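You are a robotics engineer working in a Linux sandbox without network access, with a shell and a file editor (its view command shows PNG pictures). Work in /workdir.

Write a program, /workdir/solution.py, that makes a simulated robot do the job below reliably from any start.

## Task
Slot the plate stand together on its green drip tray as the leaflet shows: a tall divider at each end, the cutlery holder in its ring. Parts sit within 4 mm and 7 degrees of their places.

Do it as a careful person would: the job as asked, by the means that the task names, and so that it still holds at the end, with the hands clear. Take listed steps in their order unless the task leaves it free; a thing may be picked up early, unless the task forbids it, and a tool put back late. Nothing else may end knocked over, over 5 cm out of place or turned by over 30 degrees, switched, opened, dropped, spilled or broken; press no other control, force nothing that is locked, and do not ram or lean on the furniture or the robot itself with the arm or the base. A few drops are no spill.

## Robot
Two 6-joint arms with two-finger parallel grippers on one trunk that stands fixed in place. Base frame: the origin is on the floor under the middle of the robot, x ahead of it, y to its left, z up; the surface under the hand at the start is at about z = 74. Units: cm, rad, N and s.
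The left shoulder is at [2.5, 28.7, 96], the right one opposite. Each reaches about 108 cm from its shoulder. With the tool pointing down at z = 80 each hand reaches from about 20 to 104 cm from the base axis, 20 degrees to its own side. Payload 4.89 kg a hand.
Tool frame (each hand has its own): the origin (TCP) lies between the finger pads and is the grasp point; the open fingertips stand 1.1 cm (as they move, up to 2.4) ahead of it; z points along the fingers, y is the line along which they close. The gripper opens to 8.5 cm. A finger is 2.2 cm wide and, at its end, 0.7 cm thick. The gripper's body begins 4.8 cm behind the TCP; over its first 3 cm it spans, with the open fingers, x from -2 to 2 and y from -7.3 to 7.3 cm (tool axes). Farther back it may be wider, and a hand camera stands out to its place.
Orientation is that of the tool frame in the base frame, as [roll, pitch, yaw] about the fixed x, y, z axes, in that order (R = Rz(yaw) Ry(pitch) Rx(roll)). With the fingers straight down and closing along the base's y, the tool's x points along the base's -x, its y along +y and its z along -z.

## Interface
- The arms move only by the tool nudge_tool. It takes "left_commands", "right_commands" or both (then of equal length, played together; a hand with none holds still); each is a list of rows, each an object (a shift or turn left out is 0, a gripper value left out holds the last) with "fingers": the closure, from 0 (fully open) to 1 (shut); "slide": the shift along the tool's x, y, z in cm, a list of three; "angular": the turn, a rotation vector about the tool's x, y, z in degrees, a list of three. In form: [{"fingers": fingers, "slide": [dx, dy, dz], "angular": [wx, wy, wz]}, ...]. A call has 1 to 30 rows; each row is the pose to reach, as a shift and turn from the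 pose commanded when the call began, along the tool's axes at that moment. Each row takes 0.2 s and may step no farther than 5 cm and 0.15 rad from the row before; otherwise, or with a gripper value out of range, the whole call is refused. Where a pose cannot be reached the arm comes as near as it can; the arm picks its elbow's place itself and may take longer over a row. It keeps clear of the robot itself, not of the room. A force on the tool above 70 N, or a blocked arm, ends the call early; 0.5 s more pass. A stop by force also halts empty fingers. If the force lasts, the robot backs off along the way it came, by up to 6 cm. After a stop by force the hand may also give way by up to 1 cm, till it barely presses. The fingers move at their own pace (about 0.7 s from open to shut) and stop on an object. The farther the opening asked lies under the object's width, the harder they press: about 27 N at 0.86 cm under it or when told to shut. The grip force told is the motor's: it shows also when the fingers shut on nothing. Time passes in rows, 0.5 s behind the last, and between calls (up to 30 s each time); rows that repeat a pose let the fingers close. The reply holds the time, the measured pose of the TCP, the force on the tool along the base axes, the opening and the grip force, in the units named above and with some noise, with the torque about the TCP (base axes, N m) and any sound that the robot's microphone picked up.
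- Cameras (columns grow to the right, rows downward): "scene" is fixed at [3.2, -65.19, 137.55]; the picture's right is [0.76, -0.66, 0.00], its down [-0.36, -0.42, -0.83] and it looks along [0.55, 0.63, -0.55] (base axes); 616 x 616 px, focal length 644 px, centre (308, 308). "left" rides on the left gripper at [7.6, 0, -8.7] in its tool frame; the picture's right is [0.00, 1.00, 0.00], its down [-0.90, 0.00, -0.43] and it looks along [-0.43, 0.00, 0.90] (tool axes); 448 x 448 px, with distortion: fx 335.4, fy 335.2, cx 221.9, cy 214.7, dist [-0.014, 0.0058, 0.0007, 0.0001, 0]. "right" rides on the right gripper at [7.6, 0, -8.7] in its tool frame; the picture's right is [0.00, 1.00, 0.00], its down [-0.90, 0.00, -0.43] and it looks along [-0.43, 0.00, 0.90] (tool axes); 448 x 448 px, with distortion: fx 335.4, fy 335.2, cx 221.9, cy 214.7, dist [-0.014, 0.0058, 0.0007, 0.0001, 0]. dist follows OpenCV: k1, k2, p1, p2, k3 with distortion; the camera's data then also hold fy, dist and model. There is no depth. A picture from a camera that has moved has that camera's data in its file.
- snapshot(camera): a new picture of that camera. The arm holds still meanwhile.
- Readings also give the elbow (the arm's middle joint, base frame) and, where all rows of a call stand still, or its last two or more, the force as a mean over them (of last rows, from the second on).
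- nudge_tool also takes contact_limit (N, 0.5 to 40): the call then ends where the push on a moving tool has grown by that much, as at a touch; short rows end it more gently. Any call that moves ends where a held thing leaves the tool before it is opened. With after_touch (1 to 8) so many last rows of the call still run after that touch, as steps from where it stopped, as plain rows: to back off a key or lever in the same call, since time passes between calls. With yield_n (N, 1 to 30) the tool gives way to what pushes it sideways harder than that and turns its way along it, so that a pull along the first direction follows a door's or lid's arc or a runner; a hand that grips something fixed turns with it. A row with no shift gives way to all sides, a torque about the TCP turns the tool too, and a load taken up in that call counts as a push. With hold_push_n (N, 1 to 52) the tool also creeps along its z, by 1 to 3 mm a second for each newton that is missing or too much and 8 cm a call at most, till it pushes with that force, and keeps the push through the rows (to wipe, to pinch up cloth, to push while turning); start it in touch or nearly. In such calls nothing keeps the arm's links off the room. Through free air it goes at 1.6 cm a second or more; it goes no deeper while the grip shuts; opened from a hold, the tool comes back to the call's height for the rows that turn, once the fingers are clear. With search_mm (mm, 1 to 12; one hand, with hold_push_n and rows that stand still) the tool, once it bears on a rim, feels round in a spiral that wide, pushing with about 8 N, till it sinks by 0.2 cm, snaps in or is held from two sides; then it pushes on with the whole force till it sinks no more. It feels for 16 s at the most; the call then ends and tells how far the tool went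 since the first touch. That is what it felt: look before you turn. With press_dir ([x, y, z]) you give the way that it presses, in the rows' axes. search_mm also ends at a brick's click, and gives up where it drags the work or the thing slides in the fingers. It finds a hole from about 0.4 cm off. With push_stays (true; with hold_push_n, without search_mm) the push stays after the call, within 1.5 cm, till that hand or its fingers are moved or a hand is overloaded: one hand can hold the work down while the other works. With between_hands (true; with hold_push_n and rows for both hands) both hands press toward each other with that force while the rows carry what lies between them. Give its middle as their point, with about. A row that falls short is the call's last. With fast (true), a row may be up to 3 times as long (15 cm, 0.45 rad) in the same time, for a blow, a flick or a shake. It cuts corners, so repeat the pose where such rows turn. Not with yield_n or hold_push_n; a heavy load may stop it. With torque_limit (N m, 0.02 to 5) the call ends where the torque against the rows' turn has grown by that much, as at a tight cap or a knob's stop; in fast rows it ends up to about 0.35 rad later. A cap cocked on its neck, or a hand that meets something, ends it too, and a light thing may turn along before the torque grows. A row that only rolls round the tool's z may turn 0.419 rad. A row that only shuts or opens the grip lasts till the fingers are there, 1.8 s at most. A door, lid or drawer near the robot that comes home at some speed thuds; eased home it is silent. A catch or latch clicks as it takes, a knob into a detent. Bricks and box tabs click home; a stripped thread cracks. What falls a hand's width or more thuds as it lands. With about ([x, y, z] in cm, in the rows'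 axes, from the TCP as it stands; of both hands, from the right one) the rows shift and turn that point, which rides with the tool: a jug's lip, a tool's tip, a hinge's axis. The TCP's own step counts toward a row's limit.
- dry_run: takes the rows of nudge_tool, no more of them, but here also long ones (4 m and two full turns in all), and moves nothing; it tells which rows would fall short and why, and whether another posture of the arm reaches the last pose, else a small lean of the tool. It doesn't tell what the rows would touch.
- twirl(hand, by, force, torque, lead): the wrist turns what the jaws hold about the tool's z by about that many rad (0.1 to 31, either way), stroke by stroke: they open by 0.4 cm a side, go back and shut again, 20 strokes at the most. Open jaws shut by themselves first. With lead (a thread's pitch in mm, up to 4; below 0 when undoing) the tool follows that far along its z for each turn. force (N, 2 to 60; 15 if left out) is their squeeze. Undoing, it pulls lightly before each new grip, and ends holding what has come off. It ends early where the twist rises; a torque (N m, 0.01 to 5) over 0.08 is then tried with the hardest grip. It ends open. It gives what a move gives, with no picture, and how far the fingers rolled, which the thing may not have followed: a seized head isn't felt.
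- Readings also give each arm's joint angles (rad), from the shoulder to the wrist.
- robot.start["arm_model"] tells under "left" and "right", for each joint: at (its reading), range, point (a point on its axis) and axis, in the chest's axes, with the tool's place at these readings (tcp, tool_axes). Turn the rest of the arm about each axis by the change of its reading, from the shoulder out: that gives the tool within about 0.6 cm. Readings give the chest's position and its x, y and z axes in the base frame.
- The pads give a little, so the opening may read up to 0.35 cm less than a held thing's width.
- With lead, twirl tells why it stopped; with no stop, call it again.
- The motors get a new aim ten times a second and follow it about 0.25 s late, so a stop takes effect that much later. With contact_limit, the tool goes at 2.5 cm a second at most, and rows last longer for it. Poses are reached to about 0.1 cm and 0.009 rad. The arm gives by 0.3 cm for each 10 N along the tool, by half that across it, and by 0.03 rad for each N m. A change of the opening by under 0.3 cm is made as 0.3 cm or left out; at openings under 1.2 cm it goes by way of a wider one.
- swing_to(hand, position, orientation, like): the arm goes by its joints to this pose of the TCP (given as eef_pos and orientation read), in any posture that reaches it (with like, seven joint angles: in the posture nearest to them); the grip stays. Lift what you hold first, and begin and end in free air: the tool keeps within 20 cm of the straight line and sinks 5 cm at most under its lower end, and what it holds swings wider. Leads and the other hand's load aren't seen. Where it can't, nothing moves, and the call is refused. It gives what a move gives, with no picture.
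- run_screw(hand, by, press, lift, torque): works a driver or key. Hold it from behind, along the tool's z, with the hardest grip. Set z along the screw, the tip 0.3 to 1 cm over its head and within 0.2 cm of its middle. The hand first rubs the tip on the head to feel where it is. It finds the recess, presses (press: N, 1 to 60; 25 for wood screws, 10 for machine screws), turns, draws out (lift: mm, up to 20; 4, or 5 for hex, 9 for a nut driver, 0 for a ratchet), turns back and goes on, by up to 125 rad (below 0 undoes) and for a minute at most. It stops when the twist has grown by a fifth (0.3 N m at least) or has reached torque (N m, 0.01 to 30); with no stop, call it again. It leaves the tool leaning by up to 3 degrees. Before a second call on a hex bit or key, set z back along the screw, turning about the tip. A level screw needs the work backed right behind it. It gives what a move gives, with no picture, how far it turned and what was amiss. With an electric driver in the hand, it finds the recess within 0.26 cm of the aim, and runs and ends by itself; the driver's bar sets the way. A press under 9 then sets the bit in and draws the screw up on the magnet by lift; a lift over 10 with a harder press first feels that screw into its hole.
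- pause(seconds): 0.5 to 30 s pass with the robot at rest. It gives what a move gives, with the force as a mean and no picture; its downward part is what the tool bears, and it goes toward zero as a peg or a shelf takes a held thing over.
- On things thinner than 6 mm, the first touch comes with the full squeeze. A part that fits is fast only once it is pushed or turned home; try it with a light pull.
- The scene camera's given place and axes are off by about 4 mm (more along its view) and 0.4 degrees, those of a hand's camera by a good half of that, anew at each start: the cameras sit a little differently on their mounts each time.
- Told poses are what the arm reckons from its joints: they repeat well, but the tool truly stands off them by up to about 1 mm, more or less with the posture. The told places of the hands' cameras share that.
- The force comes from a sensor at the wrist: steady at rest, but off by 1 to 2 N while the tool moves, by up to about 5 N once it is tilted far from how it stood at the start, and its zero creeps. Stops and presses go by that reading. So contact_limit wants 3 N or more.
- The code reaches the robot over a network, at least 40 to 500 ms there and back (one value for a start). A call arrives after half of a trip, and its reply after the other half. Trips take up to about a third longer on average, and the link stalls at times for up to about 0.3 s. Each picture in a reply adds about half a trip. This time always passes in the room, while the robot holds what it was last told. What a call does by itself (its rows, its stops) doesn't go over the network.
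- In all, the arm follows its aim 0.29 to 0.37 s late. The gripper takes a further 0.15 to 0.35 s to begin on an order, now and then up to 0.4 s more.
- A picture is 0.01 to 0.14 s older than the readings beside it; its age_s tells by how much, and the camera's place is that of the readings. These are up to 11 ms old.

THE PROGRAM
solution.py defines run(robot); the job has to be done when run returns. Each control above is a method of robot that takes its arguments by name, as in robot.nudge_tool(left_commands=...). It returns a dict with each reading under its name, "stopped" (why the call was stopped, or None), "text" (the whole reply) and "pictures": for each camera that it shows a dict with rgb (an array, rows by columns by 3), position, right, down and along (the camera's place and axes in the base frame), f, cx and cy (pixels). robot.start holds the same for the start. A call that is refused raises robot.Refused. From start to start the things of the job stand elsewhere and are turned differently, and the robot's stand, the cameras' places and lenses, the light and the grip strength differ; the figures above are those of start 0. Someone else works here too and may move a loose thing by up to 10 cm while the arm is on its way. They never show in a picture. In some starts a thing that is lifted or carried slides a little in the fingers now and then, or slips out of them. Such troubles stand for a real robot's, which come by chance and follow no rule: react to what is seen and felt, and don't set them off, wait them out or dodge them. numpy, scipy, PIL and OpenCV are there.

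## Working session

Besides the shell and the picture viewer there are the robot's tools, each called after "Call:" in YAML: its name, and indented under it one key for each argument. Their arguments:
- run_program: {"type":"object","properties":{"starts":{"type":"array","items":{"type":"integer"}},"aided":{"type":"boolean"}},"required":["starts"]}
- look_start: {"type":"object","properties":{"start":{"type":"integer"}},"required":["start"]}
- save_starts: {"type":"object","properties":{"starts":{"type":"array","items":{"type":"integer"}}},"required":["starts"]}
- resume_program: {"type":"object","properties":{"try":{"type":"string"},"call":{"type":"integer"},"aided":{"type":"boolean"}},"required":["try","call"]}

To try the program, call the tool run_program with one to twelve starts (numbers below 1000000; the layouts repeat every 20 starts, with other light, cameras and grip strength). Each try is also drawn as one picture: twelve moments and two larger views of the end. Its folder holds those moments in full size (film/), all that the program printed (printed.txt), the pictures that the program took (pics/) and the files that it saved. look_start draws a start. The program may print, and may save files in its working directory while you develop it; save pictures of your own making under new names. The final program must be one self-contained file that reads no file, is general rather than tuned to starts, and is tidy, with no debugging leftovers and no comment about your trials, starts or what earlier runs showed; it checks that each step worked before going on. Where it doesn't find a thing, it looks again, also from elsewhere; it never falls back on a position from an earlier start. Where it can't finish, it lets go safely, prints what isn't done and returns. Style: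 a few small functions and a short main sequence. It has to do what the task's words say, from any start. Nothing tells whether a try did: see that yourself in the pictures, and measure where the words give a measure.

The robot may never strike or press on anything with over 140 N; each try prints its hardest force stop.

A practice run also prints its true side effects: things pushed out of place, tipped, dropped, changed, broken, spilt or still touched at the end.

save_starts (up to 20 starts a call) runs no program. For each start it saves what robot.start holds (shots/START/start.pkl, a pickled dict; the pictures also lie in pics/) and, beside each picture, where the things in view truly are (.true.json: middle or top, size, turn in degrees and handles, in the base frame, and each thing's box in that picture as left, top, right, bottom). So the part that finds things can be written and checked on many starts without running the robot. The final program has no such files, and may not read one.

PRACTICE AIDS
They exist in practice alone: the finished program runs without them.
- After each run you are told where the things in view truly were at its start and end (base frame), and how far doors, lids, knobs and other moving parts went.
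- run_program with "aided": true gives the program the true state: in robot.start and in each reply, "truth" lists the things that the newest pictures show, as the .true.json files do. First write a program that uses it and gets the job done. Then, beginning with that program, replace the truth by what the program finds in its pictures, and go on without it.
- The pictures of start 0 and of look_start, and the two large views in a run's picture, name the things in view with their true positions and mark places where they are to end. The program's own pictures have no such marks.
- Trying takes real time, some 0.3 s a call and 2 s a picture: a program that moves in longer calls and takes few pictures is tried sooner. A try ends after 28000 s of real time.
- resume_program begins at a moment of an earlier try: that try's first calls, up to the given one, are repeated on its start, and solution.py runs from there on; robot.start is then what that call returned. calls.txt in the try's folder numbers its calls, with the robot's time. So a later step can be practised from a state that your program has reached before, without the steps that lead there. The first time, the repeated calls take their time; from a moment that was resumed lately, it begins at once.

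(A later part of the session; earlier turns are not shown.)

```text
truly, at the end (base frame, cm): slotted rail middle [73.3, -3.4, 77.8], turned -90.0 degrees; slotted rail middle [64.3, -3.4, 77.8], turned -90.0 degrees; low divider middle [68.8, 4.1, 80.1], turned -90.0 degrees; low divider middle [68.8, 1.1, 80.1], turned -90.0 degrees; low divider middle [68.8, -1.9, 80.1], turned -90.0 degrees; low divider middle [68.9, -4.9, 80.1], turned -90.0 degrees; low divider middle [68.8, -7.9, 80.1], turned -90.0 degrees; low divider middle [68.8, -10.9, 80.1], turned -90.0 degrees; tall divider middle [68.8, 7.1, 82.1], turned -90.0 degrees; tall divider middle [68.8, -13.9, 82.1], turned -90.0 degrees; cutlery holder middle [68.8, -20.3, 80.3], turned -170.0 degrees; drip tray middle [68.8, -7.0, 76.1], turned -90.0 degrees; plate stand board middle [64.8, -7.0, 75.9], turned -90.0 degrees
   0.  -2.5] yaw -90.0 tilt 0 [89.2, 96.7] gap 0.8 t 171.2
    carried low divider [68.7, 1.1, 92.9] rel [-0.1  0.  -2.5] yaw -90.0 tilt 0 [89.2, 96.7] gap 0.8 t 173.4
    lowered low divider [68.7, 1.1, 84.9] rel [-0.1  0.1 -2.5] yaw -90.0 tilt 0 [81.2, 88.7] gap 0.8 t 174.9
left go [68.9  1.1 81.4] at [68.93  1.08 82.58] f [0.  0.  0.5] gap 0.8 37.4 stopped in row 12 (left hand): the force on the tool changed by as muc t 179.0 []
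    in low divider [68.8, 1.1, 80.1] rel [-0.1  0.  -2.5] yaw -90.0 tilt 0 [76.4, 83.9] gap 0.8 t 179.0
    end low divider [68.8, 1.1, 80.1] rel [  0.1   0.  -15.3] yaw -90.0 tilt 0 [76.4, 83.9] gap 1.6 t 182.5
== low5
    pre low divider [66.8, 29.0, 78.9] rel [  0.1   0.  -13.1] yaw -90.0 tilt 0 [75.2, 82.7] gap 1.6 t 185.2
    grip low divider [66.8, 29.0, 79.0] rel [ 0.   0.  -3.1] yaw -90.0 tilt 0 [75.2, 82.7] gap 0.8 t 189.3
    lifted low divider [66.7, 29.0, 92.9] rel [-0.   0.  -3.2] yaw -90.0 tilt 0 [89.2, 96.7] gap 0.8 t 191.0
    carried low divider [68.7, 4.0, 92.9] rel [ 0.  -0.  -3.2] yaw -90.0 tilt 0 [89.2, 96.7] gap 0.8 t 193.2
    lowered low divider [68.7, 4.1, 85.0] rel [-0.   0.1 -3.1] yaw -90.0 tilt 0 [81.2, 88.7] gap 0.8 t 194.7
    in low divider [68.8, 4.1, 83.1] rel [-0.  -0.  -3.2] yaw -90.0 tilt 0 [79.4, 86.9] gap 0.8 t 197.4
    end low divider [68.8, 4.1, 80.1] rel [  0.1   0.  -16. ] yaw -90.0 tilt 0 [76.4, 83.9] gap 1.6 t 200.3
    cup cutlery holder [51.9, -38.0, 79.9] rel [ -0.8  -4.  -24.4] yaw -170.0 tilt 0 [75.2, 84.7] gap 1.6 t 204.8
== cup
    pre cutlery holder [51.9, -38.0, 79.9] rel [  0.    0.  -12.1] yaw -170.0 tilt 0 [75.2, 84.7] gap 8.52 t 208.5
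    grip cutlery holder [51.9, -38.0, 79.9] rel [ 0.   0.  -2.8] yaw -170.0 tilt 0 [75.2, 84.7] gap 5.72 t 213.5
    lifted cutlery holder [51.9, -38.0, 86.0] rel [ 0.   0.  -2.6] yaw -170.0 tilt 0 [81.2, 90.7] gap 5.72 t 214.8
    carried cutlery holder [68.8, -20.2, 85.9] rel [ 0.1  0.  -2.7] yaw -170.0 tilt 0 [81.2, 90.7] gap 5.72 t 217.2
    lowered cutlery holder [68.7, -20.2, 85.9] rel [-0.   0.1 -2.7] yaw -170.0 tilt 0 [81.2, 90.7] gap 5.72 t 218.4
right go [ 68.9 -20.4  82.6] at [ 68.8  -20.31  83.05] f [-0.4 -0.5  1.2] gap 5.72 37.2 stopped in row 12 (right hand): the force on the tool changed by as mu t 222.8 []
    in cutlery holder [68.8, -20.3, 80.3] rel [ 0.   0.  -2.8] yaw -170.0 tilt 0 [75.6, 85.1] gap 5.72 t 222.8
    end cutlery holder [68.8, -20.3, 80.3] rel [ 0.   0.  -8.3] yaw -170.0 tilt 0 [75.6, 85.1] gap 7.52 t 225.5

start 26: the program ran to its end; ended at 244 s after 127 calls; force stops 1, the hardest at 99 N; side effects: none; picture: runs/008_start26/film.png
truly, at the start (base frame, cm): slotted rail middle [45.3, 3.0, 77.4], turned -90.0 degrees; slotted rail middle [40.8, 3.0, 77.4], turned -90.0 degrees; low divider middle [56.8, 39.0, 78.9], turned -90.0 degrees; low divider middle [56.8, 36.0, 78.9], turned -90.0 degrees; low divider middle [56.8, 33.0, 78.9], turned -90.0 degrees; low divider middle [56.8, 30.0, 78.9], turned -90.0 degrees; low divider middle [56.8, 27.0, 78.9], turned -90.0 degrees; low divider middle [56.8, 24.0, 78.9], turned -90.0 degrees; tall divider middle [60.8, -19.5, 80.9], turned -90.0 degrees; tall divider middle [60.8, -24.0, 80.9], turned -90.0 degrees; cutlery holder middle [42.1, -27.7, 79.9], turned 38.0 degrees; drip tray middle [58.8, 3.0, 76.1], turned -90.0 degrees; plate stand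 board middle [54.8, 3.0, 75.9], turned -90.0 degrees; plate stand leaflet middle [89.4, 21.6, 87.3], turned -78.0 degrees
truly, at the end (base frame, cm): slotted rail middle [67.8, 17.5, 77.8], turned -87.0 degrees; slotted rail middle [58.8, 17.0, 77.8], turned -87.0 degrees; low divider middle [62.9, 24.7, 80.1], turned -87.0 degrees; low divider middle [63.1, 21.7, 80.1], turned -87.0 degrees; low divider middle [63.2, 18.7, 80.1], turned -87.0 degrees; low divider middle [63.4, 15.7, 80.1], turned -87.0 degrees; low divider middle [63.5, 12.7, 80.1], turned -87.0 degrees; low divider middle [63.7, 9.7, 80.1], turned -87.0 degrees; tall divider middle [62.8, 27.7, 82.1], turned -87.0 degrees; tall divider middle [63.8, 6.7, 82.1], turned -87.0 degrees; cutlery holder middle [53.6, -17.0, 79.9], turned 45.0 degrees; drip tray middle [63.5, 13.5, 76.1], turned -87.0 degrees; plate stand board middle [59.4, 13.2, 75.9], turned -87.0 degrees; plate stand leaflet middle [89.4, 21.6, 87.3], turned -78.0 degrees
3, 88.8] gap 0.8 t 187.1
left go [58.7 11.1 81.4] at [58.76 11.07 82.46] f [-0.9 -0.5  0.6] gap 0.8 41.1 stopped in row 12 (left hand): the force on the tool changed by as muc t 191.5 []
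    in low divider [58.8, 11.1, 80.1] rel [ 0.   0.  -2.4] yaw -90.0 tilt 0 [76.4, 83.9] gap 0.8 t 191.5
    end low divider [58.8, 11.1, 80.1] rel [  0.   -0.1 -15.3] yaw -90.0 tilt 0 [76.4, 83.9] gap 1.55 t 195.3
== low5
    pre low divider [56.8, 39.0, 78.9] rel [  0.   -0.1 -12.9] yaw -90.0 tilt 0 [75.2, 82.7] gap 1.55 t 197.9
    grip low divider [56.8, 39.0, 78.9] rel [ 0.1 -0.  -3.1] yaw -90.0 tilt 0 [75.2, 82.7] gap 0.8 t 202.4
    lifted low divider [56.8, 39.0, 93.0] rel [ 0.1 -0.1 -3. ] yaw -90.0 tilt 0 [89.2, 96.7] gap 0.8 t 204.2
    carried low divider [58.8, 14.2, 93.0] rel [ 0.  -0.1 -3. ] yaw -90.0 tilt 0 [89.2, 96.7] gap 0.8 t 207.4
    lowered low divider [58.9, 14.1, 85.0] rel [ 0.1 -0.1 -3.1] yaw -90.0 tilt 0 [81.3, 88.8] gap 0.8 t 209.8
    in low divider [58.8, 14.1, 83.2] rel [ 0.1 -0.  -3.1] yaw -90.0 tilt 0 [79.5, 87.0] gap 0.8 t 212.8
    end low divider [58.8, 14.1, 80.1] rel [  0.   -0.1 -16. ] yaw -90.0 tilt 0 [76.4, 83.9] gap 1.55 t 216.0
    cup cutlery holder [42.1, -27.7, 79.9] rel [ -0.5  -3.6 -24.3] yaw 38.0 tilt 0 [75.2, 84.7] gap 1.6 t 221.0
== cup
    pre cutlery holder [46.5, -26.9, 79.9] rel [  4.5   0.8 -12.2] yaw 38.0 tilt 0 [75.2, 84.7] gap 8.47 t 225.2
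   MOVED
right go [ 46.5 -26.9  82.6] at [ 47.03 -26.89  84.13] f [ 0.2 -0.1  0.9] gap 4.88 0.1 stopped in row 1 (right hand): the force on the tool passed its limit  t 230.2 ['stops so far: 1, the hardest at 99 N']
    grip cutlery holder [47.8, -26.5, 80.0] rel [ 0.8  0.4 -4.1] yaw 34.0 tilt 1 [75.2, 84.8] gap 4.88 t 230.2
    lifted cutlery holder [47.6, -26.8, 79.9] rel [ 1.1  0.2 -8.7] yaw 42.0 tilt 0 [75.2, 84.7] gap 8.07 t 231.6
    carried cutlery holder [47.6, -26.8, 79.9] rel [-11.2 -16.4  -8.7] yaw 42.0 tilt 0 [75.2, 84.7] gap 8.07 t 234.6
    lowered cutlery holder [47.6, -26.8, 79.9] rel [-11.2 -16.5  -8.7] yaw 42.0 tilt 0 [75.2, 84.7] gap 8.07 t 236.8
right go [70.   6.2 82.6] at [70.07  5.83 87.91] f [-0.7 -1.3  0.2] gap 8.07 0.4 stopped in row 4 (right hand): the force on the tool changed by as muc t 240.5 ['stops so far: 1, the hardest at 99 N']
    in cutlery holder [53.6, -17.0, 79.9] rel [-16.5 -22.8  -8. ] yaw 45.0 tilt 0 [75.2, 84.7] gap 8.07 t 240.5
    end cutlery holder [53.6, -17.0, 79.9] rel [-5.1 -6.8 -8.7] yaw 45.0 tilt 0 [75.2, 84.7] gap 7.55 t 243.8

start 33: the program ran to its end; ended at 212 s after 130 calls; force stops 0; side effects: none; picture: runs/008_start33/film.png
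truly, at the start (base frame, cm): slotted rail middle [60.3, 3.0, 77.4], turned -90.0 degrees; slotted rail middle [55.8, 3.0, 77.4], turned -90.0 degrees; low divider middle [71.8, 39.0, 78.9], turned -90.0 degrees; low divider middle [71.8, 36.0, 78.9], turned -90.0 degrees; low divider middle [71.8, 33.0, 78.9], turned -90.0 degrees; low divider middle [71.8, 30.0, 78.9], turned -90.0 degrees; low divider middle [71.8, 27.0, 78.9], turned -90.0 degrees; low divider middle [71.8, 24.0, 78.9], turned -90.0 degrees; tall divider middle [75.8, -19.5, 80.9], turned -90.0 degrees; tall divider middle [75.8, -24.0, 80.9], turned -90.0 degrees; cutlery holder middle [57.5, -24.3, 79.9], turned 91.0 degrees; plate stand board middle [69.8, 3.0, 75.9], turned -90.0 degrees; drip tray middle [73.8, 3.0, 76.1], turned -90.0 degrees
truly, at the end (base frame, cm): slotted rail middle [78.3, 6.5, 77.8], turned -90.0 degrees; slotted rail middle [69.3, 6.5, 77.8], turned -90.0 degrees; low divider middle [73.8, 14.0, 80.1], turned -90.0 degrees; low divider middle [73.8, 11.0, 80.1], turned -90.0 degrees; low divider middle [73.9, 8.0, 80.1], turned -90.0 degrees; low divider middle [73.8, 5.0, 80.1], turned -90.0 degrees; low divider middle [73.8, 2.0, 80.1], turned -90.0 degrees; low divider middle [71.4, 24.0, 78.9], turned -90.0 degrees; tall divider middle [73.8, 17.0, 82.1], turned -90.0 degrees; tall divider middle [73.9, -4.0, 82.1], turned -90.0 degrees; cutlery holder middle [73.8, -10.3, 80.3], turned 91.0 degrees; drip tray middle [73.8, 3.0, 76.1], turned -90.0 degrees; plate stand board middle [69.8, 3.0, 75.9], turned -90.0 degrees
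 [ 0.1 -0.  -2.4] yaw -90.0 tilt 0 [89.2, 96.7] gap 0.8 t 158.8
    carried low divider [73.9, 11.2, 93.0] rel [ 0.1  0.  -2.3] yaw -90.0 tilt 0 [89.2, 96.7] gap 0.8 t 161.8
    lowered low divider [73.9, 11.3, 85.0] rel [ 0.1  0.1 -2.4] yaw -90.0 tilt 0 [81.2, 88.7] gap 0.8 t 163.1
left go [73.7 10.9 81.4] at [73.72 10.99 82.53] f [ 0.3 -0.9  2.3] gap 0.8 40.9 stopped in row 12 (left hand): the force on the tool changed by as muc t 167.0 []
    in low divider [73.8, 11.1, 80.1] rel [ 0.1  0.1 -2.4] yaw -90.0 tilt 0 [76.4, 83.9] gap 0.8 t 167.0
    end low divider [73.8, 11.1, 80.1] rel [  0.1  -0.  -15.3] yaw -90.0 tilt 0 [76.4, 83.9] gap 1.57 t 170.0
== low5
    pre low divider [71.8, 39.0, 78.9] rel [  0.1   0.2 -13.1] yaw -90.0 tilt 0 [75.2, 82.7] gap 1.57 t 173.2
    grip low divider [71.8, 39.0, 78.9] rel [ 0.2  0.1 -3.2] yaw -90.0 tilt 0 [75.2, 82.7] gap 0.8 t 178.2
    lifted low divider [71.8, 39.0, 93.0] rel [ 0.1  0.  -3.2] yaw -90.0 tilt 0 [89.3, 96.8] gap 0.8 t 179.7
    carried low divider [73.9, 14.1, 93.0] rel [ 0.1  0.1 -3.1] yaw -90.0 tilt 0 [89.2, 96.7] gap 0.8 t 181.8
    lowered low divider [73.9, 14.1, 84.9] rel [ 0.1  0.1 -3.2] yaw -90.0 tilt 0 [81.2, 88.7] gap 0.8 t 183.1
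    in low divider [73.8, 14.1, 83.2] rel [ 0.1  0.1 -3.1] yaw -90.0 tilt 0 [79.4, 86.9] gap 0.8 t 185.6
    end low divider [73.8, 14.0, 80.1] rel [ -0.  -0. -16.] yaw -90.0 tilt 0 [76.4, 83.9] gap 1.61 t 188.2
    cup cutlery holder [57.5, -24.3, 79.9] rel [ -0.1  -0.4 -24.3] yaw 91.0 tilt 0 [75.2, 84.7] gap 1.61 t 192.7
== cup
    pre cutlery holder [57.5, -24.3, 79.9] rel [  0.1  -0.1 -12.1] yaw 91.0 tilt 0 [75.2, 84.7] gap 8.5 t 196.1
    grip cutlery holder [57.4, -24.3, 80.0] rel [ 0.  -0.1 -2.7] yaw 91.0 tilt 0 [75.2, 84.7] gap 5.81 t 200.9
    lifted cutlery holder [57.4, -24.3, 86.0] rel [ 0.1 -0.1 -2.7] yaw 91.0 tilt 0 [81.2, 90.8] gap 5.81 t 202.0
    carried cutlery holder [73.6, -10.2, 86.0] rel [-0.  -0.1 -2.6] yaw 91.0 tilt 0 [81.2, 90.7] gap 5.81 t 203.9
    lowered cutlery holder [73.6, -10.3, 86.0] rel [ 0.  -0.1 -2.6] yaw 91.0 tilt 1 [81.2, 90.7] gap 5.81 t 205.1
right go [ 74.  -10.3  82.6] at [ 73.86 -10.21  83.03] f [-0.3 -0.6  2. ] gap 5.81 40.6 stopped in row 12 (right hand): the force on the tool changed by as mu t 209.2 []
    in cutlery holder [73.9, -10.3, 80.4] rel [ 0.  -0.1 -2.6] yaw 91.0 tilt 0 [75.6, 85.1] gap 5.81 t 209.2
    end cutlery holder [73.8, -10.3, 80.3] rel [ 0.  -0.1 -8.4] yaw 91.0 tilt 0 [75.6, 85.1] gap 7.53 t 211.9

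start 34: the program ran to its end; ended at 230 s after 127 calls; force stops 0; side effects: none; picture: runs/008_start34/film.png
truly, at the start (base frame, cm): slotted rail middle [50.3, -7.0, 77.4], turned -90.0 degrees; slotted rail middle [45.8, -7.0, 77.4], turned -90.0 degrees; low divider middle [61.8, 29.0, 78.9], turned -90.0 degrees; low divider middle [61.8, 26.0, 78.9], turned -90.0 degrees; low divider middle [61.8, 23.0, 78.9], turned -90.0 degrees; low divider middle [61.8, 20.0, 78.9], turned -90.0 degrees; low divider middle [61.8, 17.0, 78.9], turned -90.0 degrees; low divider middle [61.8, 14.0, 78.9], turned -90.0 degrees; tall divider middle [65.8, -29.5, 80.9], turned -90.0 degrees; tall divider middle [65.8, -34.0, 80.9], turned -90.0 degrees; cutlery holder middle [48.0, -31.6, 79.9], turned -19.0 degrees; drip tray middle [63.8, -7.0, 76.1], turned -90.0 degrees; plate stand board middle [59.8, -7.0, 75.9], turned -90.0 degrees
truly, at the end (base frame, cm): slotted rail middle [68.3, -3.4, 77.8], turned -90.0 degrees; slotted rail middle [59.3, -3.4, 77.8], turned -90.0 degrees; low divider middle [63.9, 4.1, 80.1], turned -90.0 degrees; low divider middle [63.8, 1.1, 80.1], turned -90.0 degrees; low divider middle [63.8, -1.9, 80.1], turned -90.0 degrees; low divider middle [63.8, -4.9, 80.1], turned -90.0 degrees; low divider middle [63.9, -7.9, 80.1], turned -90.0 degrees; low divider middle [63.8, -10.9, 80.1], turned -90.0 degrees; tall divider middle [63.9, 7.1, 82.1], turned -90.0 degrees; tall divider middle [63.8, -13.9, 82.1], turned -90.0 degrees; cutlery holder middle [63.8, -20.3, 80.3], turned -19.0 degrees; drip tray middle [63.8, -7.0, 76.1], turned -90.0 degrees; plate stand board middle [59.8, -7.0, 75.9],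 turned -90.0 degrees
 -2.5] yaw -90.0 tilt 0 [89.3, 96.8] gap 0.79 t 173.0
    carried low divider [63.8, 1.1, 92.9] rel [-0.   0.1 -2.4] yaw -90.0 tilt 0 [89.1, 96.7] gap 0.79 t 175.3
    lowered low divider [63.8, 1.2, 85.0] rel [ 0.   0.1 -2.4] yaw -90.0 tilt 0 [81.2, 88.7] gap 0.79 t 176.8
left go [63.8  1.  81.4] at [63.8   1.05 84.21] f [ 0.3 -0.1 -1.4] gap 0.79 40.2 stopped in row 9 (left hand): the force on the tool changed by as much t 180.5 []
    in low divider [63.8, 1.1, 81.7] rel [ 0.   0.1 -2.5] yaw -90.0 tilt 0 [78.0, 85.5] gap 0.79 t 180.5
    end low divider [63.8, 1.1, 80.1] rel [  0.    0.  -15.3] yaw -90.0 tilt 0 [76.4, 83.9] gap 1.55 t 183.6
== low5
    pre low divider [61.8, 29.0, 78.9] rel [  0.   0. -13.] yaw -90.0 tilt 0 [75.2, 82.7] gap 1.55 t 186.1
    grip low divider [61.8, 29.0, 78.9] rel [-0.   0.1 -3.2] yaw -90.0 tilt 0 [75.2, 82.7] gap 0.79 t 190.7
    lifted low divider [61.7, 28.9, 92.9] rel [-0.  -0.  -3.2] yaw -90.0 tilt 0 [89.2, 96.7] gap 0.79 t 192.4
    carried low divider [63.8, 4.2, 93.0] rel [ 0.   0.  -3.1] yaw -90.0 tilt 0 [89.2, 96.7] gap 0.79 t 195.6
    lowered low divider [63.7, 4.1, 85.0] rel [-0.1  0.  -3.1] yaw -90.0 tilt 0 [81.2, 88.7] gap 0.79 t 197.9
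    in low divider [63.9, 4.1, 83.2] rel [ 0.   0.  -3.1] yaw -90.0 tilt 0 [79.4, 86.9] gap 0.79 t 200.7
    end low divider [63.9, 4.1, 80.1] rel [  0.1   0.  -16. ] yaw -90.0 tilt 0 [76.4, 83.9] gap 1.55 t 203.8
    cup cutlery holder [48.0, -31.6, 79.9] rel [  0.2   2.4 -24.4] yaw -19.0 tilt 0 [75.2, 84.7] gap 1.58 t 208.6
== cup
    pre cutlery holder [48.0, -31.6, 79.9] rel [ -0.1   0.  -12.1] yaw -19.0 tilt 0 [75.2, 84.7] gap 8.48 t 212.5
    grip cutlery holder [48.1, -31.6, 79.9] rel [ 0.   0.  -2.8] yaw -19.0 tilt 0 [75.2, 84.7] gap 5.81 t 217.7
    lifted cutlery holder [48.1, -31.6, 85.9] rel [ 0.   0.  -2.7] yaw -19.0 tilt 0 [81.2, 90.7] gap 5.81 t 219.1
    carried cutlery holder [64.0, -20.3, 86.0] rel [ 0.   0.  -2.7] yaw -19.0 tilt 0 [81.2, 90.7] gap 5.81 t 221.0
    lowered cutlery holder [64.0, -20.3, 86.0] rel [ 0.   0.  -2.7] yaw -19.0 tilt 0 [81.2, 90.7] gap 5.81 t 222.3
right go [ 63.6 -20.3  82.6] at [ 63.77 -20.39  83.04] f [-0.4 -0.3  0.5] gap 5.81 40.6 stopped in row 12 (right hand): the force on the tool changed by as mu t 226.9 []
    in cutlery holder [63.8, -20.3, 80.3] rel [ 0.   0.1 -2.7] yaw -19.0 tilt 0 [75.6, 85.1] gap 5.81 t 226.9
    end cutlery holder [63.8, -20.3, 80.3] rel [ 0.  -0.1 -8.4] yaw -19.0 tilt 0 [75.6, 85.1] gap 7.49 t 229.7
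```

```bash
cd /workdir; ls; ls dev runs; cat dev/base2.py; cat dev/aided2.py
```

```text
dev
m0.png
m1.png
m2.png
m3.png
pics
runs
shots
solution.py
start0
dev:
aided2.py
base.py
base2.py
mont.py
rect.py
stats.py

runs:
002_start1
003_start0
004_start0
005_start0
006_start0
007_start0
007_start1
007_start2
007_start3
007_start4
007_start5
007_start6
007_start7
008_start0
008_start1
008_start20
008_start21
008_start23
008_start24
008_start25
008_start26
008_start3
008_start33
008_start34
008_start7
import numpy as np, cv2, pickle
from scipy.spatial.transform import Rotation as Rot

def down(yaw=0.0, pitch=0.0, roll=0.0):
    return Rot.from_euler('z', yaw, degrees=True) * Rot.from_euler('y', -pitch, degrees=True) * Rot.from_euler('x', roll, degrees=True) * Rot.from_matrix(np.diag([-1., 1, -1]))

class Arm:
    verbose = False
    def __init__(s, robot, side):
        s.r, s.side = robot, side
        s.read(robot.start); s.cp, s.cR = s.p, s.R
    def read(s, rep):
        s.rep = rep
        s.p = np.array(rep[s.side + '_eef_pos']); s.R = Rot.from_euler('xyz', rep[s.side + '_orientation'])
        s.f = np.array(rep[s.side + '_wrist_force']); s.gap = rep[s.side + '_finger_gap']
    def go(s, p, R=None, gap=None, step=4.0, hold=0, **kw):
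        R = s.cR if R is None else R
        p = np.array(p, float)
        d = s.cR.inv().apply(p - s.cp); w = (s.cR.inv() * R).as_rotvec()
        n = int(max(1, np.ceil(np.linalg.norm(d) / step), np.ceil(np.linalg.norm(w) / 0.13)))
        rows = [dict(slide=(d * min(k, n) / n).tolist(), angular=np.degrees(w * min(k, n) / n).tolist()) for k in range(1, n + 1 + hold)]
        if gap is not None:
            for r in rows: r['fingers'] = float(np.clip(1 - gap / 8.5, 0, 1))
        rep = s.r.nudge_tool(**{s.side + '_commands': rows}, **kw)
        s.read(rep)
        s.cp, s.cR = (s.p, s.R) if rep['stopped'] else (p, R)
        if rep['stopped'] or s.verbose: print(s.side, 'go', np.round(p, 2), 'at', s.p, 'f', s.f, 'gap', s.gap, rep[s.side + '_gripper_force'], (rep['stopped'] or '')[:70], 't', rep['t'], [l for l in rep['text'].split('\n') if not l.startswith(('left', 'right', 'chest', 't:', 'stopped'))])
        return rep
    def grip(s, gap):
        return s.go(s.cp, gap=gap)
    def snap(s, name):
        rep = s.r.snapshot(camera=s.side); s.rep['truth'] = rep.get('truth')
        pic = rep['pictures'][s.side]
        pickle.dump(dict(pic=pic, p=s.p, R=s.R.as_matrix(), truth=rep.get('truth'), rep={k: v for k, v in rep.items() if k != 'pictures'}), open(name + '.pkl', 'wb'))
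        cv2.imwrite(name + '.png', pic['rgb'][..., ::-1])
        return pic
    def look(s, name, target, dist, yaw=0, tilt=0):
        """camera looks at target from dist, its axis tilted from the vertical"""
        R = down(yaw, tilt - 25.5)
        cam = np.array(target) - dist * R.apply([-0.431, 0, 0.902])
        s.go(cam - R.apply([7.6, 0, -8.7]), R, hold=1)
        return s.snap(name) if name else None
import numpy as np, cv2, pickle
from scipy.spatial.transform import Rotation as Rot

def down(yaw=0.0, pitch=0.0, roll=0.0):
    return Rot.from_euler('z', yaw, degrees=True) * Rot.from_euler('y', -pitch, degrees=True) * Rot.from_euler('x', roll, degrees=True) * Rot.from_matrix(np.diag([-1., 1, -1]))

class Arm:
    verbose = False
    def __init__(s, robot, side):
        s.r, s.side = robot, side
        s.read(robot.start); s.cp, s.cR = s.p, s.R
    def read(s, rep):
        s.rep = rep
        s.p = np.array(rep[s.side + '_eef_pos']); s.R = Rot.from_euler('xyz', rep[s.side + '_orientation'])
        s.f = np.array(rep[s.side + '_wrist_force']); s.gap = rep[s.side + '_finger_gap']
    def go(s, p, R=None, gap=None, step=4.0, hold=0, **kw):
        R = s.cR if R is None else R
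        p = np.array(p, float)
        d = s.cR.inv().apply(p - s.cp); w = (s.cR.inv() * R).as_rotvec()
        n = int(max(1, np.ceil(np.linalg.norm(d) / step), np.ceil(np.linalg.norm(w) / 0.13)))
        rows = [dict(slide=(d * min(k, n) / n).tolist(), angular=np.degrees(w * min(k, n) / n).tolist()) for k in range(1, n + 1 + hold)]
        if gap is not None:
            for r in rows: r['fingers'] = float(np.clip(1 - gap / 8.5, 0, 1))
        rep = s.r.nudge_tool(**{s.side + '_commands': rows}, **kw)
        s.read(rep)
        s.cp, s.cR = (s.p, s.R) if rep['stopped'] else (p, R)
        if rep['stopped'] or s.verbose: print(s.side, 'go', np.round(p, 2), 'at', s.p, 'f', s.f, 'gap', s.gap, rep[s.side + '_gripper_force'], (rep['stopped'] or '')[:70], 't', rep['t'], [l for l in rep['text'].split('\n') if not l.startswith(('left', 'right', 'chest', 't:', 'stopped'))])
        return rep
    def grip(s, gap):
        return s.go(s.cp, gap=gap)
    def snap(s, name):
        rep = s.r.snapshot(camera=s.side); s.rep['truth'] = rep.get('truth')
        pic = rep['pictures'][s.side]
        pickle.dump(dict(pic=pic, p=s.p, R=s.R.as_matrix(), truth=rep.get('truth'), rep={k: v for k, v in rep.items() if k != 'pictures'}), open(name + '.pkl', 'wb'))
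        cv2.imwrite(name + '.png', pic['rgb'][..., ::-1])
        return pic
    def look(s, name, target, dist, yaw=0, tilt=0):
        """camera looks at target from dist, its axis tilted from the vertical"""
        R = down(yaw, tilt - 25.5)
        cam = np.array(target) - dist * R.apply([-0.431, 0, 0.902])
        s.go(cam - R.apply([7.6, 0, -8.7]), R, hold=1)
        return s.snap(name) if name else None
def show(arm, name, near, tag):
    ts = [t for t in arm.rep['truth'] if t['name'] == name]
    if ts:
        t = min(ts, key=lambda t: np.linalg.norm(np.array(t['centre']) - near))
        print('   ', tag, name, t['centre'], 'rel', np.round(np.array(t['centre']) - arm.p, 1), 'yaw', t['yaw'], 'tilt', t['tilt'], t['foot_top_z'], 'gap', arm.gap, 't', arm.rep['t'])
        return t

def run(robot):
    L, R = Arm(robot, 'left'), Arm(robot, 'right')
    T = robot.start['truth']
    tray = np.array([t for t in T if t['name'] == 'drip tray'][0]['centre']); tray[2] = 75.2
    L.go([55, tray[1] + 42, 105], down())
    def job(A, name, src, dst, top, depth, yaw, tag, opening=2.2, lift=13):
        Rt = down(yaw)
        zt = top + 2.4 - depth
        print('==', tag)
        src = np.array(src) + [0, 0, top / 2]
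        for k in range(4):
            A.go([src[0], src[1], max(75.2 + zt + 5, 92)], Rt, gap=opening)
            if not any(t['name'] == name for t in A.rep['truth']): A.snap(tag)
            t = show(A, name, src, 'pre')
            if np.linalg.norm(np.array(t['centre']) - src) > 0.3: print('   MOVED')
            src = np.array(t['centre'])
            if t['tilt'] > 8:
                A.snap(tag + 'lost'); return
            A.go([src[0], src[1], max(75.2 + zt + 5, 92)], Rt)
            A.go([src[0], src[1], 75.2 + zt], step=3)
            A.grip(0)
            show(A, name, src, 'grip')
            if A.go([src[0], src[1], 75.2 + zt + lift])['stopped']:
                show(A, name, src, 'SLIP-lift'); continue
            show(A, name, A.p, 'lifted')
            if A.go([dst[0], dst[1], 75.2 + zt + lift])['stopped']:
                A.snap(tag + 'slip'); A.go(A.cp, hold=5); A.snap(tag + 'slip2'); show(A, name, A.p, 'SLIP-carry'); return
            show(A, name, A.p, 'carried')
            if A.go([dst[0], dst[1], 75.2 + zt + 6], hold=1)['stopped']:
                A.snap(tag + 'slip'); show(A, name, A.p, 'SLIP-lower'); return
            t = show(A, name, A.p, 'lowered')
            A.go([dst[0] - (t['centre'][0] - A.cp[0]), dst[1] - (t['centre'][1] - A.cp[1]), A.cp[2]])
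            A.go([A.cp[0], A.cp[1], 75.2 + zt + (4.2 if tag in ('low0', 'low5') else 0)], contact_limit=6, step=0.5)
            show(A, name, A.p, 'in')
            A.grip(1.6 if opening < 5 else 7.5)
            A.go([dst[0], dst[1], 75.2 + zt + lift])
            show(A, name, np.r_[dst[:2], 78], 'end')
            return
    for i, (dx, ex) in enumerate([(-13.5, 4.5), (-18, -4.5)]):
        job(R, 'slotted rail', tray + [dx, 0, 0], tray + [ex, 3.6, 0], 4.4, 3.7, 90, 'rail%d' % i, 2.6, 6)
    for i, (dy, ey) in enumerate([(-22.5, 14.1), (-27, -6.9)]):
        job(R, 'tall divider', tray + [2, dy, 0], tray + [0, ey, 0], 11.5, 4.6, 0, 'tall%d' % i, 1.8, 7)
    R.go([55, tray[1] - 42, 105], down())
    L.go([55, tray[1] + 21, 105], down())
    for i in range(6):
        end = i in (0, 5)
        job(L, 'low divider', tray + [-2, 21 + 3 * i, 0], tray + [0, -3.9 + 3 * i, 0], 7.5, 3.0 if end else 3.7, 0, 'low%d' % i, 1.7, 14)
    L.go([55, tray[1] + 42, 105], down())
    R.look('cup', tray + [-15, -27, 5], 35, 0, 10)
    cup = show(R, 'cutlery holder', R.p, 'cup')
    job(R, 'cutlery holder', cup['centre'] - np.array([0, 0, 4.75]), tray + [0, -13.3, 0], 9.5, 4.5, 90, 'cup', 8.5, 6)
```

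```bash
cd /workdir; cat dev/rect.py; cat dev/mont.py; cat dev/stats.py; python dev/stats.py runs/008_*
```

```text
import pickle, numpy as np, cv2
def proj(pic, P):
    d=P-pic['position']; z=d@pic['along']; x=d@pic['right']/z; y=d@pic['down']/z
    k1,k2,p1,p2,k3=pic.get('dist',np.zeros(5)); r=x*x+y*y; s=1+k1*r+k2*r*r
    return np.stack([pic['cx']+pic['f']*(x*s+2*p1*x*y+p2*(r+2*x*x)), pic['cy']+pic.get('fy',pic['f'])*(y*s+p1*(r+2*y*y)+2*p2*x*y)],-1)
def rect(f, o, a, b, ra, rb, s=60, gain=1.5):
    pic=pickle.load(open(f,'rb'))['pic']
    A,B=np.meshgrid(np.arange(ra[0],ra[1],1/s),np.arange(rb[1],rb[0],-1/s))
    uv=proj(pic,np.array(o)+A[...,None]*np.array(a)+B[...,None]*np.array(b)).astype(np.float32)
    im=cv2.remap(pic['rgb'][...,::-1],uv[...,0],uv[...,1],cv2.INTER_CUBIC)
    im=np.clip(im*gain,0,255).astype(np.uint8)
    for i in range(int(np.ceil(ra[0])),int(ra[1])+1):
        for j in range(int(np.ceil(rb[0])),int(rb[1])+1):
            cv2.circle(im,(int((i-ra[0])*s),int((rb[1]-j)*s)),2 if i and j else 3,(255,0,0) if i%5 and j%5 else (0,0,255),-1)
    return im
if __name__=='__main__':
    d='runs/003_start0/'
    a=rect(d+'low1.pkl',[61.8,29.4,75.2],[1,0,0],[0,0,1],(-9,9),(-1,13),50)
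    b=rect(d+'tall1.pkl',[65.8,-34.4,75.2],[1,0,0],[0,0,1],(-9,9),(-1,13),50)
    c=rect(d+'rail1.pkl',[45.3,-7,75.2],[0,1,0],[0,0,1],(-15,15),(-1,6),60,2.5)
    cv2.imwrite('m0.png',np.vstack([np.hstack([a,b]),c]))
import sys, cv2, numpy as np
out, cols, scale = sys.argv[1], int(sys.argv[2]), float(sys.argv[3])
ims=[]
for f in sys.argv[4:]:
    rot = f.endswith('@'); f=f.rstrip('@')
    im=cv2.imread(f)
    if rot: im=im[::-1,::-1].copy()
    im=cv2.resize(im,(int(448*scale),int(448*scale)),interpolation=cv2.INTER_CUBIC)
    cv2.putText(im,'/'.join(f.split('/')[-2:]),(3,14),0,0.45,(0,255,255),1)
    ims.append(im)
while len(ims)%cols: ims.append(np.zeros_like(ims[0]))
cv2.imwrite(out,np.vstack([np.hstack(ims[i:i+cols]) for i in range(0,len(ims),cols)]))
import sys,re,numpy as np
for d in sys.argv[1:]:
    print('#####',d)
    base=None;cur=None
    for l in open(d+'/printed.txt'):
        l=l.rstrip()
        if l.startswith('=='): cur=l
        m=re.search(r'^\s+(\S+) .*rel \[(.*?)\] yaw (\S+) tilt (\S+)',l)
        if m:
            rel=np.array([float(x) for x in m[2].split()])
            if m[1]=='grip': base=rel; t0=m[4]
            elif m[1] in('lifted','carried','lowered','in'):
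                if np.abs(rel-base).max()>0.21 or abs(int(m[4])-int(t0))>1: print(cur,'SLIDE',np.round(rel-base,1),l); base=rel; t0=m[4]
            elif m[1].startswith('SLIP'): print(cur,l)
        if 'MOVED' in l or 'left the tool' in l or 'above' in l: print(cur,l)
##### runs/008_start0
== low0 SLIDE [-0.1  0.  -0.4]     lifted low divider [61.8, 14.0, 92.6] rel [-0.1  0.  -3.6] yaw -90.0 tilt 0 [88.8, 96.4] gap 0.81 t 101.9
== low5 left go [63.8  4.1 96.1] at [63.65  5.66 96.12] f [ 0.4  0.2 -0.2] gap 0.0 21.1 stopped in row 7 (left hand): the held thing left the tool; the comman t 211.1 ['heard: thud']
== low5     SLIP-carry low divider [63.8, 1.1, 80.1] rel [  0.1  -4.6 -16. ] yaw -90.0 tilt 0 [76.4, 83.9] gap 0.0 t 214.0
##### runs/008_start1
##### runs/008_start20
== tall0 SLIDE [ 0.  -0.  -0.7]     carried tall divider [63.9, 7.1, 87.2] rel [ 0.  -0.  -4.3] yaw -90.0 tilt 0 [81.5, 93.0] gap 0.8 t 50.9
== low1 SLIDE [ 0.   0.  -0.6]     lifted low divider [61.8, 17.0, 92.4] rel [ 0.   0.  -3.1] yaw -90.0 tilt 0 [88.6, 96.1] gap 0.8 t 108.3
##### runs/008_start21
##### runs/008_start23
##### runs/008_start24
##### runs/008_start25
##### runs/008_start26
== cup    MOVED
== cup SLIDE [ 0.3 -0.2 -4.6]     lifted cutlery holder [47.6, -26.8, 79.9] rel [ 1.1  0.2 -8.7] yaw 42.0 tilt 0 [75.2, 84.7] gap 8.07 t 231.6
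== cup SLIDE [-12.3 -16.6   0. ]     carried cutlery holder [47.6, -26.8, 79.9] rel [-11.2 -16.4  -8.7] yaw 42.0 tilt 0 [75.2, 84.7] gap 8.07 t 234.6
== cup SLIDE [-5.3 -6.4  0.7]     in cutlery holder [53.6, -17.0, 79.9] rel [-16.5 -22.8  -8. ] yaw 45.0 tilt 0 [75.2, 84.7] gap 8.07 t 240.5
##### runs/008_start3
##### runs/008_start33
== tall0 SLIDE [ 0.   0.1 -0.3]     carried tall divider [73.7, 17.2, 87.7] rel [ 0.   0.1 -3.8] yaw -90.0 tilt 0 [81.9, 93.4] gap 0.8 t 47.2
== low0 SLIDE [ -0.4   0.  -14. ]     lifted low divider [71.4, 24.0, 79.0] rel [ -0.4   0.  -17.2] yaw -90.0 tilt 0 [75.2, 82.7] gap 0.07 t 85.1
== low0 left go [73.8 -0.9 96.1] at [71.74 23.86 96.12] f [ 0.3  0.3 -0.1] gap 0.0 28.8 stopped in row 1 (left hand): the held thing left the tool; the comman t 85.6 []
== low0     SLIP-carry low divider [71.4, 24.0, 78.9] rel [ -0.3   0.2 -17.2] yaw -90.0 tilt 0 [75.2, 82.7] gap 0.0 t 87.6
== low2 SLIDE [ 0.   0.1 -0.5]     carried low divider [73.8, 5.2, 92.4] rel [-0.1  0.1 -3. ] yaw -90.0 tilt 0 [88.6, 96.1] gap 0.8 t 115.9
== low3 left go [71.8 33.  95.4] at [71.8  32.97 94.67] f [-0.1 -1.   0.1] gap 0.0 33.2 stopped in row 4 (left hand): the held thing left the tool; the comman t 132.5 []
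== low3     SLIP-lift low divider [71.8, 33.0, 78.9] rel [  0.    0.  -15.8] yaw -91.0 tilt 0 [75.2, 82.7] gap 0.0 t 132.5
##### runs/008_start34
##### runs/008_start7
== low4 left go [66.8 16.  95.4] at [66.77 15.93 94.7 ] f [ 0.2 -0.3 -0.3] gap 0.0 16.8 stopped in row 4 (left hand): the held thing left the tool; the comman t 180.0 []
== low4     SLIP-lift low divider [66.6, 16.0, 78.9] rel [ -0.2   0.1 -15.8] yaw -90.0 tilt 0 [75.2, 82.7] gap 0.0 t 180.0
```

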